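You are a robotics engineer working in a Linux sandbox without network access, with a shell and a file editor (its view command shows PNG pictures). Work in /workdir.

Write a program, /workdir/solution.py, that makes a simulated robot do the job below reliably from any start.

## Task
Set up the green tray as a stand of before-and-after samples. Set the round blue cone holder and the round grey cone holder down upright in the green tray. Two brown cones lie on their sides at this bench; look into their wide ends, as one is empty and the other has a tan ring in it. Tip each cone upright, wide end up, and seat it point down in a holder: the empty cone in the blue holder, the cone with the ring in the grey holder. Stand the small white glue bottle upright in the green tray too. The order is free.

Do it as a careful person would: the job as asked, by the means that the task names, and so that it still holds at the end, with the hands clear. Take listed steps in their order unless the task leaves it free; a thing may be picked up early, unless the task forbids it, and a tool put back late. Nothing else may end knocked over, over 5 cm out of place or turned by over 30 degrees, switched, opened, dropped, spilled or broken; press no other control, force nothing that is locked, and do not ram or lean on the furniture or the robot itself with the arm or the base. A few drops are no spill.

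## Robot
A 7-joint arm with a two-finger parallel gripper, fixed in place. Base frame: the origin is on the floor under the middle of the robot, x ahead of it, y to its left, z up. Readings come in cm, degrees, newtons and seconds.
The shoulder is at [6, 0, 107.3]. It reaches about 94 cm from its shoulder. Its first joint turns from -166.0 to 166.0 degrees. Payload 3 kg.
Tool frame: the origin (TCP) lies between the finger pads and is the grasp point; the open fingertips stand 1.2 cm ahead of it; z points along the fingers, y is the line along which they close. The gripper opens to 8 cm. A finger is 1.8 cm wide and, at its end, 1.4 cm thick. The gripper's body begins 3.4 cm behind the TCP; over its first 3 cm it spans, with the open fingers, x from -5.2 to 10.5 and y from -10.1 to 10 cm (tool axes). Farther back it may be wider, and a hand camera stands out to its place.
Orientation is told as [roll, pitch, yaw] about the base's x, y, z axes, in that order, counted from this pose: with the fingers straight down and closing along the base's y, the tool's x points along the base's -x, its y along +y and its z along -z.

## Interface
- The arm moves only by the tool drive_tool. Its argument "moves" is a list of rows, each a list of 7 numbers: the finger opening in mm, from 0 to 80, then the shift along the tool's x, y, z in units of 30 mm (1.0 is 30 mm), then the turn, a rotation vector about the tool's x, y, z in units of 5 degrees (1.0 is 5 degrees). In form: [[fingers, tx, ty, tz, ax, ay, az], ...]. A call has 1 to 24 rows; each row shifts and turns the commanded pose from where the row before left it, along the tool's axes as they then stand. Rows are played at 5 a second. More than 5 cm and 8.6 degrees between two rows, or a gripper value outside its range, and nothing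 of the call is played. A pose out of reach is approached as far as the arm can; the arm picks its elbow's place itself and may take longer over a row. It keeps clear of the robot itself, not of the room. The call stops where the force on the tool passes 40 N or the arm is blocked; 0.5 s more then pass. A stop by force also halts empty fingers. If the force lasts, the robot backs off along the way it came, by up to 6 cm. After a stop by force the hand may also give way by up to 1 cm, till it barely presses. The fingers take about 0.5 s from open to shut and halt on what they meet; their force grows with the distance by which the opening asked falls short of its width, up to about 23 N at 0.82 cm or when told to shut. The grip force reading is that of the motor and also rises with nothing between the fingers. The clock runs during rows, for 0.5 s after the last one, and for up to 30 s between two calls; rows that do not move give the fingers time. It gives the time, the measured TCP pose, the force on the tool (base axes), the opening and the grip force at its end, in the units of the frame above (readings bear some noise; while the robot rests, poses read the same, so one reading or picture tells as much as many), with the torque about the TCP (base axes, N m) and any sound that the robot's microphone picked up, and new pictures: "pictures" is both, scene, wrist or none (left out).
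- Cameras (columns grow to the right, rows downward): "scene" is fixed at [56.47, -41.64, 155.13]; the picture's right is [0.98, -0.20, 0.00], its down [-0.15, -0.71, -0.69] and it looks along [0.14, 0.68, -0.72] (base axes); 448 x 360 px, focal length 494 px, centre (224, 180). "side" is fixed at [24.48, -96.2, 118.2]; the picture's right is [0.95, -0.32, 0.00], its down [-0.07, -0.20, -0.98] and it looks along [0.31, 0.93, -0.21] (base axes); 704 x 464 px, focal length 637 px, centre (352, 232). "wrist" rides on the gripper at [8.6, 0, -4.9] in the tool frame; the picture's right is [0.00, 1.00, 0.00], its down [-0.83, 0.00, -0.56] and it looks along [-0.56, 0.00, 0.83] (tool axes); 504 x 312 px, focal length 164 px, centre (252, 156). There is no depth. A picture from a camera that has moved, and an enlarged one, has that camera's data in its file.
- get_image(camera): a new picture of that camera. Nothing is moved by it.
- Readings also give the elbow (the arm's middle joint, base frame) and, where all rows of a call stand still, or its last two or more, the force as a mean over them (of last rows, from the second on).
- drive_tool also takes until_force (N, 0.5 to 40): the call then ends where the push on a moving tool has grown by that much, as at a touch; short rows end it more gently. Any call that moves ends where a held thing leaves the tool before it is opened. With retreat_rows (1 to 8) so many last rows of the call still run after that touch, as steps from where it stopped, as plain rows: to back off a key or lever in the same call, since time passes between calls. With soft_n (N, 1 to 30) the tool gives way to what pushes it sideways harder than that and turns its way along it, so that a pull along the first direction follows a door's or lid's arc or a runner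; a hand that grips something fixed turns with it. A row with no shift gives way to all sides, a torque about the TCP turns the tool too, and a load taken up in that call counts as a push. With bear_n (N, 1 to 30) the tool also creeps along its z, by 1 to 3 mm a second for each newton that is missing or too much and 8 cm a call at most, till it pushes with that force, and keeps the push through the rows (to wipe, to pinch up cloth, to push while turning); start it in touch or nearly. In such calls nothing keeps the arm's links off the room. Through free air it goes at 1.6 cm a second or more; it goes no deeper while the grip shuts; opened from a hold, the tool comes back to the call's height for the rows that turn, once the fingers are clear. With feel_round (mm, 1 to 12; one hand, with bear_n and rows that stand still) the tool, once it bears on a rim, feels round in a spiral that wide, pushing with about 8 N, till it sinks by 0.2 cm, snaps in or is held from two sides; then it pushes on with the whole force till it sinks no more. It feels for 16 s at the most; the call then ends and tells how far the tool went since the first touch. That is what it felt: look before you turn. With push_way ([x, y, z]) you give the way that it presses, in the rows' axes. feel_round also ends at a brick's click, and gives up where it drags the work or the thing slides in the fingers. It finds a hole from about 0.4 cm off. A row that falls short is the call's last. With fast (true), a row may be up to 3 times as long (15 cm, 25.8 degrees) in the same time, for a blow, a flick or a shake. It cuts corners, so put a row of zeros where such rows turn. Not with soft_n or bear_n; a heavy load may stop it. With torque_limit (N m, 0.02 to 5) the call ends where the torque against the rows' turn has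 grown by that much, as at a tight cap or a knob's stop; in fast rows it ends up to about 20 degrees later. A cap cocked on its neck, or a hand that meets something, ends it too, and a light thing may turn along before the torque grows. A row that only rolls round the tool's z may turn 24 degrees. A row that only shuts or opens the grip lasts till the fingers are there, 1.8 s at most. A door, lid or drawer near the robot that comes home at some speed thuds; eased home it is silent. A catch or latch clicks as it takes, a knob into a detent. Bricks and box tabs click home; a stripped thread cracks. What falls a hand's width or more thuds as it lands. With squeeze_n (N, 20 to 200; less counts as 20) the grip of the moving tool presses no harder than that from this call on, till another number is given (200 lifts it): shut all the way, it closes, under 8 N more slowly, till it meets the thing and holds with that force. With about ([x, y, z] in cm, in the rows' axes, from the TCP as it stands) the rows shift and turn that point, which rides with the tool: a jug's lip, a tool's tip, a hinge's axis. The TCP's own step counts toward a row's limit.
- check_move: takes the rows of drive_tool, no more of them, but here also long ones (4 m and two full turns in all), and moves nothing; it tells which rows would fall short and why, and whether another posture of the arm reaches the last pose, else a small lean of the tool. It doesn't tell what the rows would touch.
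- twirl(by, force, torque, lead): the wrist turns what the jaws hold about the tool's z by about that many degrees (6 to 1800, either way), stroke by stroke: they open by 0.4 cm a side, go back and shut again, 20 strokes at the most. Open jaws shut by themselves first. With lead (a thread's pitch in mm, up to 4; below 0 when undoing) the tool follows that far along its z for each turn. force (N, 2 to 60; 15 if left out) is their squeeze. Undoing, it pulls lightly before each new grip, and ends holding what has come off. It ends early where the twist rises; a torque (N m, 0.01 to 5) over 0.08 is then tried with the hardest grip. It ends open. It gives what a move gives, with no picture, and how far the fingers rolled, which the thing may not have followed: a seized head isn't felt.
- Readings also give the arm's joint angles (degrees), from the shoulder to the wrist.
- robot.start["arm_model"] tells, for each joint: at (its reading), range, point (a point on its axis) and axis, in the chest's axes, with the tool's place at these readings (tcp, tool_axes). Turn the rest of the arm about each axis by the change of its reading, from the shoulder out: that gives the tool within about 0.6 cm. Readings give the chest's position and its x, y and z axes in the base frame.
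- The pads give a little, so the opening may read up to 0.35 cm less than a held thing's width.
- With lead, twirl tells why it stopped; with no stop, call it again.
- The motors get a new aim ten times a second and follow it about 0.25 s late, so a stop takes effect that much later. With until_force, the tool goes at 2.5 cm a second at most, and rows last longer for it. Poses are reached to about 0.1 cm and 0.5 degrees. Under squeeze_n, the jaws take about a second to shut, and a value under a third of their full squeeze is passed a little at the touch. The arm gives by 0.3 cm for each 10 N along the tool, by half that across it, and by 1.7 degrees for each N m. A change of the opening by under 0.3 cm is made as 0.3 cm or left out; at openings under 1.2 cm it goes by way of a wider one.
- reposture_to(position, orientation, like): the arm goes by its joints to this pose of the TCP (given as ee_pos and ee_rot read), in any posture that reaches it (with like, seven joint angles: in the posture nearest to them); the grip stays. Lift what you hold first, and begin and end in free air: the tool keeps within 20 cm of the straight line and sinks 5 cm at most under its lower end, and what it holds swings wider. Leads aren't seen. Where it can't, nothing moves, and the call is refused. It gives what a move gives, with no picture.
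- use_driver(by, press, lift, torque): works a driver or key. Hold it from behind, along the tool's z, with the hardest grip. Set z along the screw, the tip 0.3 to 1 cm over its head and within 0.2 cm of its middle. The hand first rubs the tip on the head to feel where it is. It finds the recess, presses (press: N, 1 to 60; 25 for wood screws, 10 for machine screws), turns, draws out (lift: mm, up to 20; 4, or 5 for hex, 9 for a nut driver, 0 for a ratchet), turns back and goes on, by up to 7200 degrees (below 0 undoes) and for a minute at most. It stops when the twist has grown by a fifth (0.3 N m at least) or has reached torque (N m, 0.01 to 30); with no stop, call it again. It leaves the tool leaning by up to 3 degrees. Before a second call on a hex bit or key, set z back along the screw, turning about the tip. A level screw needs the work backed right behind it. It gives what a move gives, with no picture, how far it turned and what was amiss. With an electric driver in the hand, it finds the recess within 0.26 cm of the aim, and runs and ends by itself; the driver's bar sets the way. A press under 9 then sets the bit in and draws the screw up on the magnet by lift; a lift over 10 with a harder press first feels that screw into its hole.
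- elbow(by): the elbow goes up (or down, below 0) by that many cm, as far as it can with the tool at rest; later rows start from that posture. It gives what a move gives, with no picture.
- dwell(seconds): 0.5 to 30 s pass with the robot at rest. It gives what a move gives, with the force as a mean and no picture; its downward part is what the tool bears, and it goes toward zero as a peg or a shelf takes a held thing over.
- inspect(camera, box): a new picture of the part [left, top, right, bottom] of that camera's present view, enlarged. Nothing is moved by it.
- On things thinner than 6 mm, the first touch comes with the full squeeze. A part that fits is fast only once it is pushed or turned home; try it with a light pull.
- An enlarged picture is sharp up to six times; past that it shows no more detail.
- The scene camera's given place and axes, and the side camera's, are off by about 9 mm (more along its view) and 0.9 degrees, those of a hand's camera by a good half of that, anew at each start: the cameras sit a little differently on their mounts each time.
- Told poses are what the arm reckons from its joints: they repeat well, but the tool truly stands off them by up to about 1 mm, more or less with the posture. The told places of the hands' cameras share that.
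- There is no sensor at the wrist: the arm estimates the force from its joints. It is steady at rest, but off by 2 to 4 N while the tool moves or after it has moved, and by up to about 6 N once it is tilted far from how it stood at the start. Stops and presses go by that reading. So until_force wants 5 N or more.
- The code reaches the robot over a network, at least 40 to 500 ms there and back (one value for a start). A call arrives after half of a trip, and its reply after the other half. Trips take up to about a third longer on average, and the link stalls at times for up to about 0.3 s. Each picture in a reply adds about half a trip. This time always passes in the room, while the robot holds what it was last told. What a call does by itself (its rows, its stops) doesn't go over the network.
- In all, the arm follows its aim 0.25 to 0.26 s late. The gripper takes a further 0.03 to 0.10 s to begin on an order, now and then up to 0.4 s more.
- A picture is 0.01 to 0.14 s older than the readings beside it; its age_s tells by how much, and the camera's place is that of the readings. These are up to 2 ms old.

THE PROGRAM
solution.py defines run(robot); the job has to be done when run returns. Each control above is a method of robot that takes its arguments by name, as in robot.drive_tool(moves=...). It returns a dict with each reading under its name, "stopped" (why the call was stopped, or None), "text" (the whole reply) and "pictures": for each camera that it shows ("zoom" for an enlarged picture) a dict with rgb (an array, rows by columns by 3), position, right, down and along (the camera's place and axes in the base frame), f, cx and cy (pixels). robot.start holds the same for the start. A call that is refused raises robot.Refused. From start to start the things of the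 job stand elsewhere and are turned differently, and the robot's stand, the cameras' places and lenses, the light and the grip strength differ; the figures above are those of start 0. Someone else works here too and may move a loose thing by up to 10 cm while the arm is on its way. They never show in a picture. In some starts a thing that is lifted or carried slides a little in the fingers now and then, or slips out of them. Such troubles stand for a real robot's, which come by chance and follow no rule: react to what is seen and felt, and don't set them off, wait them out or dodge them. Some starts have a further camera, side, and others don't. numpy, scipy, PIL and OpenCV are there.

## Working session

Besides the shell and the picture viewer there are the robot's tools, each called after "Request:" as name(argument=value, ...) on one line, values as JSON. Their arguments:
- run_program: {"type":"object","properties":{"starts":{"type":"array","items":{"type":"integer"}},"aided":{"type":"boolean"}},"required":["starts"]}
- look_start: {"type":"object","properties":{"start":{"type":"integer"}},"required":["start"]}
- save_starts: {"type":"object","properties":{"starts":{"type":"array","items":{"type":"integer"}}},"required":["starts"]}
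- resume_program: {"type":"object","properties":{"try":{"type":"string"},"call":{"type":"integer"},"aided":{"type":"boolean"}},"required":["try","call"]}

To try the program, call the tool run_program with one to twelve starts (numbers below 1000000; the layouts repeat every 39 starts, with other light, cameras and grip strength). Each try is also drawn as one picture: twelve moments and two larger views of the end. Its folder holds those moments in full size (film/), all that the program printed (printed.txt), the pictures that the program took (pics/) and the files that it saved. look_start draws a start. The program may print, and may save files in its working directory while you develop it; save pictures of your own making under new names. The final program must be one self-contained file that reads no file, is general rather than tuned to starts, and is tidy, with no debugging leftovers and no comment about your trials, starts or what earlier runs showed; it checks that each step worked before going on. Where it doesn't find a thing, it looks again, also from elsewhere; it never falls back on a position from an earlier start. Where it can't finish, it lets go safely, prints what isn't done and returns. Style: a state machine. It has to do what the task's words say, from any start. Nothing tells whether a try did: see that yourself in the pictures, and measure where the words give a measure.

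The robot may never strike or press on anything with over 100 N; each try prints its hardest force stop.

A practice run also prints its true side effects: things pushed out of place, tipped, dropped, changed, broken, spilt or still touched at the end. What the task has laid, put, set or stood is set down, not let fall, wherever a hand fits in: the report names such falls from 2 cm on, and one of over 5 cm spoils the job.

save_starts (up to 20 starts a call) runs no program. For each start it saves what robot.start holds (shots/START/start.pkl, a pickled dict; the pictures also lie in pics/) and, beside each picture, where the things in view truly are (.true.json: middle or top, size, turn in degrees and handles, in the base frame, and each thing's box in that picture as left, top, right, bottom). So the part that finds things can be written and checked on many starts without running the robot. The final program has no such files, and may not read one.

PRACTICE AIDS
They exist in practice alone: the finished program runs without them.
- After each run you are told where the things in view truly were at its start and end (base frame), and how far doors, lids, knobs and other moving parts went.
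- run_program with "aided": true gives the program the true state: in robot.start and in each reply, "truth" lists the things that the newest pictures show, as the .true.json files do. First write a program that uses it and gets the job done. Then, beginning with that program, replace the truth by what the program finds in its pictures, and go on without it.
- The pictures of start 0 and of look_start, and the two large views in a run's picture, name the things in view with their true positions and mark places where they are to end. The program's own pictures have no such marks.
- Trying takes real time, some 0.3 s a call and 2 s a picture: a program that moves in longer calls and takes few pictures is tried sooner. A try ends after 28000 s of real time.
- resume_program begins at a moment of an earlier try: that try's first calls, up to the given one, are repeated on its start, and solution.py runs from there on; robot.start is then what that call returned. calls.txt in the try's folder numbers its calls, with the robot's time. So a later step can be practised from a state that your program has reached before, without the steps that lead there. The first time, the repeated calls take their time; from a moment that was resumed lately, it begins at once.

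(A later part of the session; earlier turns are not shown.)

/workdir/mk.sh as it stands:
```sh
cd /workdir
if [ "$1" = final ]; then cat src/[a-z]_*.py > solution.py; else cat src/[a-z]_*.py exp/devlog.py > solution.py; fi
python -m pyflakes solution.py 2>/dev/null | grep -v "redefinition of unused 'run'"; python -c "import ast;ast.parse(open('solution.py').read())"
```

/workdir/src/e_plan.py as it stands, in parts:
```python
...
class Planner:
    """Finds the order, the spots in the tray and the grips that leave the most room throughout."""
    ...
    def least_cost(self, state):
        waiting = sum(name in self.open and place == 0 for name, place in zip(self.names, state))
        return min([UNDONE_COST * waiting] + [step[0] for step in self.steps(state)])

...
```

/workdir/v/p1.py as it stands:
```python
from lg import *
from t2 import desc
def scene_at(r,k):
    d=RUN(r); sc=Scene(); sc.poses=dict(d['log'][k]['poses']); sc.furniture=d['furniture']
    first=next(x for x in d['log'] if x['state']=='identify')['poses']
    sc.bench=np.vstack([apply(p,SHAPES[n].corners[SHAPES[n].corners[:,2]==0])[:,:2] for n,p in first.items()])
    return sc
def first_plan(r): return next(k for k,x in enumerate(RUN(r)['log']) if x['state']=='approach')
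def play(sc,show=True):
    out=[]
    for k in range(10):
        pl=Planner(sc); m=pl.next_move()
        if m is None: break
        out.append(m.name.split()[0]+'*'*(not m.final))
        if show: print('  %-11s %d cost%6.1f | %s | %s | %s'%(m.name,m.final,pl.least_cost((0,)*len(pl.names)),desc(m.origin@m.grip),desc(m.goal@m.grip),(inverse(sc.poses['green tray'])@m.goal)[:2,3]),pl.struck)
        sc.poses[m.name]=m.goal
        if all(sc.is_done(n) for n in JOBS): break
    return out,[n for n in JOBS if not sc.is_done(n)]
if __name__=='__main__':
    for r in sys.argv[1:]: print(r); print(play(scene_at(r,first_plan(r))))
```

```bash
cd /workdir; export OMP_NUM_THREADS=1 OPENBLAS_NUM_THREADS=1; bash mk.sh; head -20 data.py; cd v; cat > p10.py <<'EOF'
from p1 import *
import time
for r in sys.argv[1:]:
    sc=scene_at(r,first_plan(r)); t=time.time(); c=Planner(sc); 
    cost=c.least_cost((0,)*len(c.names))
    print(r,'%.1f'%cost,*play(sc,False),'%.0fs'%(time.time()-t),flush=True)
EOF
(timeout 560 python p10.py 019:0 019:1 019:10 019:27 019:34 019:35 019:36 019:38 019:6 019:9 021:119 021:120 021:122 021:125 021:128 021:129 021:130 021:131 > o1.txt 2>&1 &) ; timeout 560 python p10.py 021:132 021:134 021:135 021:154 022:202 022:203 022:207 022:210 022:211 022:213 022:218 022:219 022:221 022:224 022:225 025:47 025:54 025:77 031:315 031:322 > o2.txt 2>&1; sleep 5; cat o1.txt o2.txt
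```

```text
from dev import *
import glob
np.set_printoptions(suppress=True,precision=2,linewidth=220)
NAMES={'tray':'green tray','grey':'grey holder','blue':'blue holder','bottle':'glue bottle','finis':'ring cone','brown':'empty cone'}
def surveys():
    for f in sorted(glob.glob('/workdir/runs/00[79]_start*/data.pkl')):
        s=int(f.split('start')[1].split('/')[0]); d=L(f)
        T={}
        for t in d['start']['truth']+[t for v in d['views'] for t in v['truth']]:
            c=t.get('centre',t.get('top'))
            if c and c[2]>74: T.setdefault(t['name'],t)
        yield s,d,{NAMES[k]:p for k,(sh,p) in true_poses(list(T.values())).items()},T
def bench_frame(P):
    d=P['empty cone']; yaw=heading(d[:3,2])+15; yaw=0 if abs(yaw)<20 else -45
    c=apply(d,CONE.middle[None])[0]
    return shift(c[0],c[1],0)@turn('z',yaw)@shift(-45.2,-54.6,0)
019:0 17.7 ['grey', 'ring', 'blue', 'glue', 'empty'] [] 14s
019:1 15.0 ['grey', 'ring', 'blue', 'glue', 'empty'] [] 13s
019:10 14.2 ['glue', 'grey', 'ring*', 'blue', 'empty', 'ring'] [] 13s
019:27 12.0 ['grey', 'ring', 'glue', 'blue', 'empty'] [] 17s
019:34 8.9 ['grey', 'ring', 'blue', 'glue', 'empty'] [] 16s
019:35 21.0 ['grey', 'ring', 'blue', 'empty', 'glue*', 'glue'] [] 20s
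019:36 17.8 ['blue*', 'grey', 'ring', 'glue', 'blue', 'empty'] [] 23s
019:38 17.3 ['grey', 'ring', 'blue*', 'blue', 'glue', 'empty'] [] 21s
019:6 10.6 ['grey', 'ring', 'blue', 'glue', 'empty'] [] 14s
019:9 17.4 ['grey', 'ring', 'glue', 'blue*', 'blue', 'empty'] [] 21s
021:119 8.2 ['grey', 'ring', 'blue', 'glue', 'empty'] [] 16s
021:120 8.6 ['grey', 'ring', 'glue', 'blue', 'empty'] [] 12s
021:122 12.7 ['grey', 'ring', 'blue', 'glue', 'empty'] [] 10s
021:125 21.0 ['grey', 'ring', 'glue', 'blue*', 'blue', 'empty'] [] 22s
021:128 9.8 ['grey', 'ring', 'glue', 'blue', 'empty'] [] 13s
021:129 9.0 ['grey', 'ring', 'blue', 'glue', 'empty'] [] 14s
021:130 109.0 ['grey', 'ring', 'blue', 'glue'] ['empty cone'] 14s
021:131 15.1 ['grey', 'ring', 'blue', 'glue', 'empty'] [] 17s
021:132 19.8 ['grey', 'ring', 'glue', 'blue*', 'blue', 'empty'] [] 17s
021:134 10.6 ['grey', 'ring', 'glue', 'blue', 'empty'] [] 13s
021:135 16.4 ['blue*', 'grey', 'ring', 'blue', 'glue', 'empty'] [] 24s
021:154 10.7 ['grey', 'ring', 'glue', 'blue', 'empty'] [] 13s
022:202 13.6 ['grey', 'ring', 'blue', 'glue', 'empty'] [] 12s
022:203 19.6 ['grey', 'ring', 'glue', 'blue*', 'blue', 'empty'] [] 18s
022:207 9.0 ['grey', 'ring', 'blue', 'glue', 'empty'] [] 16s
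022:210 20.8 ['grey', 'ring', 'glue', 'blue*', 'blue', 'empty'] [] 20s
022:211 13.0 ['grey', 'glue', 'ring', 'blue', 'empty'] [] 12s
022:213 15.3 ['grey', 'ring', 'blue*', 'blue', 'glue', 'empty'] [] 18s
022:218 18.8 ['grey', 'ring', 'glue', 'blue*', 'blue', 'empty'] [] 19s
022:219 18.9 ['grey', 'ring', 'blue', 'empty', 'glue*', 'glue'] [] 19s
022:221 10.7 ['glue', 'grey', 'ring', 'blue', 'empty'] [] 10s
022:224 19.4 ['grey', 'ring', 'glue', 'blue*', 'blue', 'empty'] [] 16s
022:225 10.2 ['grey', 'ring', 'blue', 'glue', 'empty'] [] 17s
025:47 20.2 ['grey', 'ring', 'glue', 'blue*', 'blue', 'empty'] [] 19s
025:54 18.5 ['grey', 'ring', 'glue', 'blue*', 'blue', 'empty'] [] 17s
025:77 17.5 ['grey', 'ring', 'blue*', 'glue', 'blue', 'empty'] [] 17s
031:315 8.7 ['grey', 'ring', 'glue', 'blue', 'empty'] [] 13s
031:322 14.5 ['grey', 'ring', 'blue', 'empty', 'glue'] [] 10s
```

```bash
cd /workdir/v; export OMP_NUM_THREADS=1 OPENBLAS_NUM_THREADS=1; python p10.py 022:130; cat ../runs/021_start130/printed.txt | tail -3; cat ../runs/022_start130/printed.txt | tail -3; python - <<'EOF'
from p1 import *
for r in ('021:130','022:130'):
    sc=scene_at(r,first_plan(r)); print(r,list(sc.poses),len(sc.furniture))
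EOF
```

```text
022:130 11.2 ['blue', 'grey', 'ring', 'glue', 'empty'] [] 15s
The glue bottle slipped out of the fingers.
Not in place: empty cone
The blue holder slipped out of the fingers.
The stand of samples is set up.
021:130 ['green tray', 'blue holder', 'grey holder', 'glue bottle', 'ring cone', 'empty cone'] 2946
022:130 ['green tray', 'blue holder', 'grey holder', 'glue bottle', 'empty cone', 'ring cone'] 2753
```

```bash
cd /workdir; cat src/a_geometry.py src/f_arm.py src/g_eyes.py
```

```text
"""Set up the green tray as a stand of before-and-after samples.

The hand camera finds the tray, the holders, the cones and the glue bottle by fitting
their known shapes to its pictures. A planner then picks, for one thing at a time, a grip
and a place that the arm can reach without touching anything else; a holder that stands
out of reach is first drawn nearer with the point of its cone. A state machine carries each
step out, checks it by touch and by sight, and plans anew from what it sees.

Lengths are in cm, angles in degrees, and poses are 4 x 4 matrices in the base frame.
"""
import itertools
from collections import Counter
from dataclasses import dataclass, replace
from enum import Enum
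from functools import cache, cached_property, reduce

import cv2
import numpy as np
from scipy import ndimage
from scipy.optimize import least_squares
from scipy.spatial import ConvexHull, KDTree
from scipy.spatial.transform import Rotation

BENCH_Z = 75.0
TRAY_FLOOR = 0.4                        # thickness of the tray's floor
TRAY_INNER = np.array([11.3, 13.8])     # half sides of the tray's floor
TRAY_OUTER = np.array([13.0, 15.5])     # half sides of the tray's rim
TRAY_HEIGHT = 5.0
HOLDER_HEIGHT = 5.2
BAG_HEIGHT = 16.0
CONE_LENGTH = 9.9
CONE_SLOPE = 19.0                       # between a cone's axis and its flats
CONE_SEAT = 0.45                        # height of a seated cone's point over the holder's foot
PAD_MIDDLE = 0.28                       # the pads' middle lies this far ahead of the TCP
FULL_OPENING = 8.0
HOVER = 11.0                            # the hand comes in and leaves this far along its fingers
HORIZON = 3.0                           # clearances beyond this count as ample
UP = np.array([0.0, 0.0, 1.0])


# ---------------------------------------------------------------- poses

def shift(x=0.0, y=0.0, z=0.0):
    """Translations; the arguments may be arrays."""
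    xyz = np.stack(np.broadcast_arrays(x, y, z), -1)
    pose = np.tile(np.eye(4), xyz.shape[:-1] + (1, 1))
    pose[..., :3, 3] = xyz
    return pose


def twist(rotvec):
    """Rotations by vectors in degrees."""
    rotvec = np.asarray(rotvec, float)
    pose = shift(np.zeros(rotvec.shape[:-1]))
    matrix = Rotation.from_rotvec(rotvec.reshape(-1, 3), degrees=True).as_matrix()
    pose[..., :3, :3] = matrix.reshape(rotvec.shape[:-1] + (3, 3))
    return pose


def turn(axis, angle):
    """Rotations about the axis 'x', 'y' or 'z'; the angle may be an array."""
    return twist(np.multiply.outer(angle, np.eye(3)["xyz".index(axis)]))


def inverse(pose):
    return np.linalg.inv(pose)


def apply(pose, points):
    """Points (P, 3) moved by one pose or by a stack of poses."""
    return points @ np.swapaxes(pose[..., :3, :3], -1, -2) + pose[..., None, :3, 3]


def unit(vectors):
    return vectors / np.maximum(np.linalg.norm(vectors, axis=-1, keepdims=True), 1e-9)


def dot(a, b):
    return np.sum(a * b, -1)


def heading(vector):
    return np.degrees(np.arctan2(vector[..., 1], vector[..., 0]))


def wrap(angle, middle=0.0):
    return (angle - middle + 180.0) % 360.0 - 180.0 + middle


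def lean(pose):
    """Angle between a pose's z axis and the vertical."""
    return np.degrees(np.arccos(np.clip(pose[..., 2, 2], -1.0, 1.0)))


def difference(a, b):
    """Distance and angle between two poses."""
    angle = np.degrees(Rotation.from_matrix(a[:3, :3].T @ b[:3, :3]).magnitude())
    return np.linalg.norm(a[:3, 3] - b[:3, 3]), angle


def grid(*axes):
    """All combinations of the given values, as one array for each axis."""
    return [a.ravel() for a in np.meshgrid(*axes, indexing="ij")]


FINGERS_DOWN = turn("y", 180.0)


# ---------------------------------------------------------------- shapes

def oval(half_x, z, half_y=None, corners=24):
    angle = np.linspace(0.0, 2 * np.pi, corners, endpoint=False)
    return np.column_stack([half_x * np.cos(angle), (half_y or half_x) * np.sin(angle),
                            np.full(corners, z)])


def box(xs, ys, zs):
    return np.column_stack(grid(xs, ys, zs)).astype(float)


def rounded_rectangle(half, radius, z):
    points = oval(radius, z) @ turn("z", 7.5)[:3, :3]
    points[:, :2] += np.sign(points[:, :2]) * (half - radius)
    return points


def surface_points(triangles, spacing):
    """Points spread over triangles, about one for each cell of the given spacing."""
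    points = []
    for a, b, c in triangles:
        count = int(2 * max(np.linalg.norm(b - a), np.linalg.norm(c - a)) / spacing) + 2
        u, v = grid(*[np.linspace(0.0, 1.0, count)] * 2)
        points.append((a + np.outer(u, b - a) + np.outer(v, c - a))[u + v < 1.001])
    points = np.vstack([np.vstack(triangles)] + points)
    return points[np.unique((points / spacing).round(), axis=0, return_index=True)[1]]


class Shape:
    """A union of convex parts, each given by its corners.

    The parts give the outline in a picture. Creases are level loops that show as edges from
    above. Solids, where given, stand in for the parts when clearances are worked out.
    """
    CELL = 0.25

    def __init__(self, parts, creases=(), solids=None):
        self.parts, self.creases = parts, creases
        self.solids = solids or parts
        self.corners = np.vstack(parts)
        self.middle = (self.corners.min(0) + self.corners.max(0)) / 2
        self.radius = np.linalg.norm(self.corners - self.middle, axis=1).max()
        self.origin = self.corners.min(0) - HORIZON

    @cached_property
    def points(self):
        return surface_points([t for s in self.solids for t in s[ConvexHull(s).simplices]], 0.8)

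    @cached_property
    def planes(self):
        return [np.unique(ConvexHull(s).equations.round(4), axis=0).astype(np.float32) for s in self.solids]

    @cached_property
    def field(self):
        """The distance from the shape on a grid round it, erring low near edges."""
        x, y, z = np.ix_(*[np.arange(low, high + HORIZON + self.CELL, self.CELL, dtype=np.float32)
                           for low, high in zip(self.origin, self.corners.max(0))])
        field = np.float32(HORIZON)
        for planes in self.planes:
            heights = (a * x + b * y + (c * z + d) for a, b, c, d in planes)
            field = np.minimum(field, reduce(np.maximum, heights))
        return field

    def gaps(self, poses, points):
        """The least distance from the shape, at each pose, to any of the points."""
        to_cells = (shift(*(0.5 - self.origin / self.CELL))
                    @ np.diag([1 / self.CELL] * 3 + [1.0]) @ inverse(poses)).astype(np.float32)
        points = np.column_stack([points, np.ones(len(points))]).astype(np.float32).T
        last = np.array(self.field.shape, np.float32)[:, None] - 1
        gaps = np.full(len(poses), HORIZON)
        for first in range(0, len(poses) if points.size else 0, 64):
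            cells = np.clip(to_cells[first:first + 64, :3] @ points, 0, last).astype(np.int32)
            gaps[first:first + 64] = self.field[cells[:, 0], cells[:, 1], cells[:, 2]].min(1)
        return gaps

    def hides(self, pose, eye, points, margin=0.2):
        """Whether the shape stands between an eye and each point."""
        local = apply(inverse(pose), np.vstack([eye, points]))
        hidden = np.zeros(len(points), bool)
        for planes in self.planes:
            slope = (local[1:] - local[0]) @ planes[:, :3].T + 1e-9
            crossing = (margin - planes[:, :3] @ local[0] - planes[:, 3]) / slope
            enters = np.where(slope < 0, crossing, 0.0).max(1, initial=0.0)
            hidden |= enters < np.where(slope > 0, crossing, 1.0).min(1, initial=1.0)
        return hidden

    def middle_at(self, pose):
        return apply(pose, self.middle[None])[0]

    def lowest(self, poses):
        return apply(poses, self.corners)[..., 2].min(-1)


def solid(*corner_sets):
    return np.vstack(corner_sets)


def tray_walls():
    walls = []
    for (along, across), side in itertools.product([(0, 1), (1, 0)], (-1, 1)):
        low = box([side * TRAY_INNER[across]], [-TRAY_INNER[along], TRAY_INNER[along]], [TRAY_FLOOR])
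        high = box(side * (TRAY_OUTER[across] - np.array([0.0, 0.9])),
                   [-TRAY_OUTER[along], TRAY_OUTER[along]], [TRAY_HEIGHT])
        walls.append(solid(low, high)[:, [across, along, 2]])
    return walls


TRAY = Shape([solid(rounded_rectangle(TRAY_INNER + 0.4, 1.6, 0.0),
                    rounded_rectangle(TRAY_OUTER, 2.0, TRAY_HEIGHT - 0.3),
                    rounded_rectangle(TRAY_OUTER, 2.0, TRAY_HEIGHT))], solids=tray_walls())
HOLDER = Shape([solid(oval(4.0, 0.0), oval(4.0, 0.65), oval(2.85, 1.1)),
                solid(oval(2.85, 1.1), oval(2.77, HOLDER_HEIGHT))],
               creases=[oval(2.15, HOLDER_HEIGHT, corners=6), oval(2.75, HOLDER_HEIGHT)])
CONE = Shape([solid(oval(0.17, 0.0, corners=6), oval(4.05, CONE_LENGTH, corners=6))])
BOTTLE = Shape([solid(oval(1.55, 0.0, 1.0), oval(1.7, 0.2, 1.15), oval(1.7, 4.4, 1.15),
                      oval(1.45, 5.4, 1.0), oval(0.65, 6.25, 0.6)),
                solid(oval(0.77, 6.3), oval(0.77, 7.2), oval(0.38, 7.5)),
                solid(oval(0.38, 7.5, corners=12), oval(0.12, 10.8, corners=12))])


def fingertip(opening, side):
    ys = side * (opening / 2 + np.array([0.0, 1.4]))
    return solid(box([-0.9, 0.9], ys, [-0.65, 0.9]), box([-0.6, 0.6], ys, [1.2]))


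def finger_shank(opening, side):
    return solid(box([-0.9, 0.9], side * (opening / 2 + np.array([0.6, 1.5])), [-0.65]),
                 box([-1.05, 1.05], side * (opening / 2 + np.array([0.9, 2.65])), [-2.3, -3.4]))


def fingers(opening):
    return [part(opening, side) for part in (fingertip, finger_shank) for side in (-1, 1)]


HAND_BODY = Shape([
    solid(box([-1.9, 1.9], [-9.7, 9.7], [-3.4]), box([-2.3, 2.3], [-10.3, 10.3], [-4.6]),
          box([-3.1, 3.1], [-10.1, 10.1], [-10.8])),                                      # palm
    box([-5.3, -2.0], [-1.7, 1.7], [-4.2, -8.2]),                                         # counterweight
    box([7.4, 11.2], [-1.4, 1.4], [-4.6, -8.2]),                                          # camera
    solid(box([2.5], [-0.6, 0.6], [-8.6, -9.9]), box([8.5], [-0.6, 0.6], [-6.4, -7.7])),  # its rod
    solid(oval(4.6, -10.5, corners=12), oval(4.6, -15.5, corners=12),
          box([-2.8, 2.8], [-9.3], [-10.5, -15.5])),                                      # last link
    solid(oval(4.6, -15.5, corners=12), oval(4.6, -29.0, corners=12))])                   # last joint
HAND = Shape(HAND_BODY.parts + fingers(FULL_OPENING))
HAND_ON_ITS_WAY_IN = Shape([solid(part, part - HOVER * UP) for part in HAND.parts])


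# ---------------------------------------------------------------- the arm

FELL_SHORT = "the arm fell short"


class Arm:
    """Moves the tool along lists of poses and keeps the latest readings."""
    ROWS = 24

    def __init__(self, robot):
        self.robot = robot
        self.ordered = FULL_OPENING
        self.note(robot.start)

    def note(self, reply):
        roll, pitch, yaw = reply["ee_rot"]
        self.pose = (shift(*reply["ee_pos"]) @ turn("z", yaw) @ turn("y", pitch) @ turn("x", roll)
                     @ FINGERS_DOWN)
        self.opening, self.joints = reply["opening"], reply["joint angles"]
        self.roll = self.joints[6] + self.joints[4] * np.cos(np.radians(self.joints[5]))
        return reply["stopped"]

    def rows(self, way):
        steps = inverse(np.vstack([self.pose[None], way[:-1]])) @ way
        turns = Rotation.from_matrix(steps[:, :3, :3]).as_rotvec(degrees=True)
        return np.column_stack([np.full(len(way), 10 * self.ordered), steps[:, :3, 3] / 3, turns / 5]).tolist()

    def is_at(self, goal, distance=0.5, angle=2.0):
        return bool(np.all(np.less(difference(self.pose, goal), (distance, angle))))

    def follow(self, way, **options):
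        """Drive through the poses and come to rest. Tells why the arm stopped early, if it did."""
        way = np.vstack([way, way[-1:], way[-1:]])
        while len(way):
            way = np.vstack([straight(self.pose, way[0], 4.0)[:-1], way])
            stopped = self.note(self.robot.drive_tool(moves=self.rows(way[:self.ROWS]), **options))
            if stopped:
                return stopped
            if not self.is_at(way[:self.ROWS][-1], 3.0, 12.0):
                return FELL_SHORT
            way = way[self.ROWS:]
        return None

    def move_to(self, goal, step=1.5, **options):
        return self.follow(np.vstack([straight(self.pose, goal, step)[:-1], goal[None]]), **options)

    def reaches(self, way):
        """Whether the arm can follow the poses, going by their first stretch and by a sample of them all."""
        parts = [way[:self.ROWS]]
        if len(way) > self.ROWS:
            parts.append(way[np.linspace(0, len(way) - 1, self.ROWS).astype(int)])
        try:
            return all("every row is in reach" in self.robot.check_move(moves=self.rows(part))["text"]
                       for part in parts)
        except self.robot.Refused:
            return False

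    def travel(self, goal, points, *load):
        """Go to a pose by a route that keeps clear of the points. Tells whether the arm got there.
        If a joint comes to its end on the way, the arm goes back the way it came."""
        if self.is_at(goal):
            return True
        start = self.pose
        way = next(filter(self.reaches, routes(start, self.roll, goal, points, *load)[:8]), None)
        if way is None:
            return False
        stopped = self.follow(way)
        if stopped == FELL_SHORT:
            got_to = np.argmin([np.dot(difference(self.pose, pose), [1.0, 0.3]) for pose in way])
            self.follow(np.vstack([way[:got_to][::-1], start[None]]))
        return not stopped and self.is_at(goal, 1.0, 4.0)

    def is_twisted(self):
        """Whether the upper arm or the wrist has rolled over, which leaves the joints little room."""
        return abs(self.joints[2]) > 100.0 or (abs(self.joints[4]) > 100.0 and self.joints[5] < 10.0)

    def untwist(self, goal):
        """Go to a pose by the joints, and take the plain posture there. This needs free air all round."""
        plain = [polar(goal[:3, 3])[1], 20.0, 0.0, 95.0, 0.0, 65.0, Postures(goal[None]).roll[0]]
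        angles = Rotation.from_matrix((goal @ inverse(FINGERS_DOWN))[:3, :3]).as_euler("xyz", degrees=True)
        self.note(self.robot.reposture_to(position=goal[:3, 3].tolist(), orientation=angles.tolist(),
                                          like=np.array(plain).tolist()))

    def is_empty(self):
        """Whether the fingers, once they have come to rest, are shut on nothing."""
        self.set_fingers(0.0)
        return self.opening < 0.1

    def set_fingers(self, opening):
        self.ordered = opening
        self.note(self.robot.drive_tool(moves=self.rows(np.array([self.pose] * 3))))


# ---------------------------------------------------------------- the hand camera

Sight = Enum("Sight", "SAME MOVED HIDDEN GONE")
CONVINCING = {TRAY: 0.5, HOLDER: 0.58, CONE: 0.66, BOTTLE: 0.55}    # outline support that counts as found
LOOKALIKE_TURNS = {TRAY: [0.0], HOLDER: [0.0, 20.0, -20.0], CONE: [0.0], BOTTLE: [0.0, 36.0, -36.0, 72.0, -72.0]}
MIDDLE_PART = np.array([0.18, 0.083, 0.82, 0.724])                  # of the picture, clear of the fingers


def tiles_round(point, reach):
    tiles = bench_grid(6.0, BENCH_Z).reshape(-1, 3)
    return tiles[(np.linalg.norm((tiles - point)[:, :2], axis=1) < reach) & (np.abs(polar(tiles)[0] - 72) < 31)]


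WHOLE_BENCH = tiles_round(SHOULDER, np.inf)


class Eyes:
    """Takes the hand camera's pictures and keeps the scene in step with them."""

    def __init__(self, robot, arm, scene):
        self.robot, self.arm, self.scene = robot, arm, scene
        self.mount = inverse(arm.pose) @ View(robot.start["pictures"]["wrist"]).told
        self.error = np.zeros(6)        # of the camera's told place on the hand
        self.cast = np.zeros(3)         # of its colours
        self.hunches = {}               # where each thing seemed to be in the last search for it

    def look(self, enlarged=False):
        pictures = [self.robot.get_image(camera="wrist")["pictures"]["wrist"]]
        if enlarged:
            part = (MIDDLE_PART * np.tile(pictures[0]["rgb"].shape[1::-1], 2)).round().astype(int).tolist()
            pictures.append(self.robot.inspect(camera="wrist", box=part)["pictures"]["zoom"])
        views = [View(picture, self.mount, self.arm.opening) for picture in pictures]
        for view in views:
            view.camera = view.told @ small_motion(self.error)
            view.take_off(self.cast)
        return views

    def balance(self, views, bench):
        """Measure the colour cast at points that are mostly bare bench, and take it off the pictures."""
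        cast = np.median(np.vstack([view.colours_at(bench) for view in views]), axis=0) - BARE_BENCH
        self.cast += cast
        for view in views:
            view.take_off(cast)

    def calibrate(self, views, spans):
        self.error, poses = calibrate(views, self.scene.things(), self.error, spans)
        self.scene.poses.update(zip(list(self.scene.poses), poses))

    def find(self, name, views, tiles, doubt=0.0, toppled=False):
        """Search the tiles for a thing, and note its pose if it is there beyond the doubt."""
        shape, others = SHAPES[name], self.scene.things(name)
        sharp = sum(view.frames(view.project(tiles)) & (view.scale(tiles) > 2.4) for view in views)
        tiles = tiles[sharp >= len(views) / 3.5]
        fits = [fit for rests in [AS_FOUND[shape]] + toppled * [TOPPLED[shape]]
                for fit in search(shape, COLOURS[name], rests, views, tiles, self.scene.floor, others)]
        if SEATS.get(name) in self.scene.poses:
            seated = refine(CONE, self.scene.poses[SEATS[name]] @ shift(z=CONE_SEAT), views, others, IN_SEAT)
            if seated.share > 0.5:
                fits.append(replace(seated, support=self.support(name, seated, views)))
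        fits.sort(key=lambda fit: -fit.support)
        self.hunches[name] = [fit.pose[:3, 3] for fit in fits if fit.support > 0.3]
        if fits and toppled and len(views) > 1:
            leaning = refine(shape, fits[0].pose, views, others, ASKEW, spans=(1.5, 1.0, 0.5, 0.25))
            if fits[0].support + 0.15 < leaning.support < 2.5 * fits[0].support:
                fits[0] = leaning
        if not fits or fits[0].support < CONVINCING[shape] + doubt:
            return False
        self.scene.poses[name] = fits[0].pose
        return True

    def track(self, name, views, closely=False):
        """Check that a thing is where it was. If it is looked at closely, its pose is measured
        anew, and it is searched for round there if need be."""
        scene, shape = self.scene, SHAPES[name]
        pose, middle, others = scene.poses[name], scene.middle(name), scene.things(name)
        if min(np.linalg.norm(view.camera[:3, 3] - middle) for view in views) > 40.0:
            return Sight.HIDDEN
        unmoved = refine(shape, pose, views, others, IN_PLACE, spans=(0.35, 0.25))
        if unmoved.share < (0.25 if closely or shape is TRAY else 0.6):
            return Sight.HIDDEN
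        if not closely and self.support(name, unmoved, views) > CONVINCING[shape] - 0.25:
            return Sight.SAME
        freedom = IN_SEAT if shape is CONE and lean(pose) < 30 else ON_BENCH
        starts = pose @ turn("z", LOOKALIKE_TURNS[shape] if lean(pose) < 30 else [0.0])
        fits = [refine(shape, start, views, others, freedom) for start in starts]
        best = max(fits + [replace(unmoved, support=unmoved.support - 0.03)], key=lambda fit: fit.support)
        if self.support(name, best, views) > CONVINCING[shape] - 0.1:
            scene.poses[name] = best.pose if closely else pose
        elif shape is TRAY or not closely or not self.find(name, views, tiles_round(middle, 14.0), doubt=0.08):
            return Sight.GONE
        if not closely and np.linalg.norm(shape.middle_at(best.pose) - middle) > 1.5:
            return Sight.GONE
        return Sight.MOVED if np.linalg.norm(scene.middle(name) - middle) > 1.0 else Sight.SAME

    def support(self, name, fit, views):
        share = colour_share(SHAPES[name], COLOURS[name], fit.pose, views, self.scene.things(name))
        return fit.support * min(1.0, 0.4 + 2.0 * share)

    def grip_now(self, name, grip, views):
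        """The grip as the pictures show it, if the thing has slid in the fingers."""
        shape, tool, others = SHAPES[name], views[0].tool, self.scene.things(name)
        unmoved, slid = 0.0, []
        for spin in turn("z", LOOKALIKE_TURNS[shape]):
            start = tool @ inverse(grip) @ spin
            fit = refine(shape, start, views, others, 0.1 * IN_FINGERS[shape], tool, (0.35, 0.25))
            unmoved = max(unmoved, fit.support)
            fit = refine(shape, start, views, others, IN_FINGERS[shape], tool, (1.2, 0.7, 0.35, 0.2))
            slid.append(replace(fit, pose=fit.pose @ inverse(spin)))
        fit = max(slid, key=lambda fit: fit.support)
        return inverse(fit.pose) @ tool if fit.support > max(CONVINCING[shape] - 0.1, unmoved + 0.1) else grip

    def ring_evidence(self, name, views):
        """How light and how little red a cone's mouth is, or None if it doesn't show.
        It is above zero for the tan ring and below zero for the dark brown inside."""
        view, pose = views[0], self.scene.poses[name]
        mouth = apply(pose, oval(2.1, CONE_LENGTH - 0.2))
        colours = view.colours_at(mouth, self.scene.things(name))
        if len(colours) < 0.7 * len(mouth) or unit(view.camera[:3, 3] - mouth.mean(0)) @ pose[:3, 2] < 0.5:
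            return None
        brightness, redness, _ = np.median(colours, axis=0)
        return brightness - 2.0 * redness - 2.2
```

```bash
cd /workdir; bash mk.sh final; rm -rf /tmp/src_033; cp -r src /tmp/src_033; grep -n "devlog\|pickle\|open(" solution.py; wc -l solution.py; md5sum solution.py
```

```text
1775 solution.py
92e04022d2528f5b590ce3fe3fe0223f  solution.py
```

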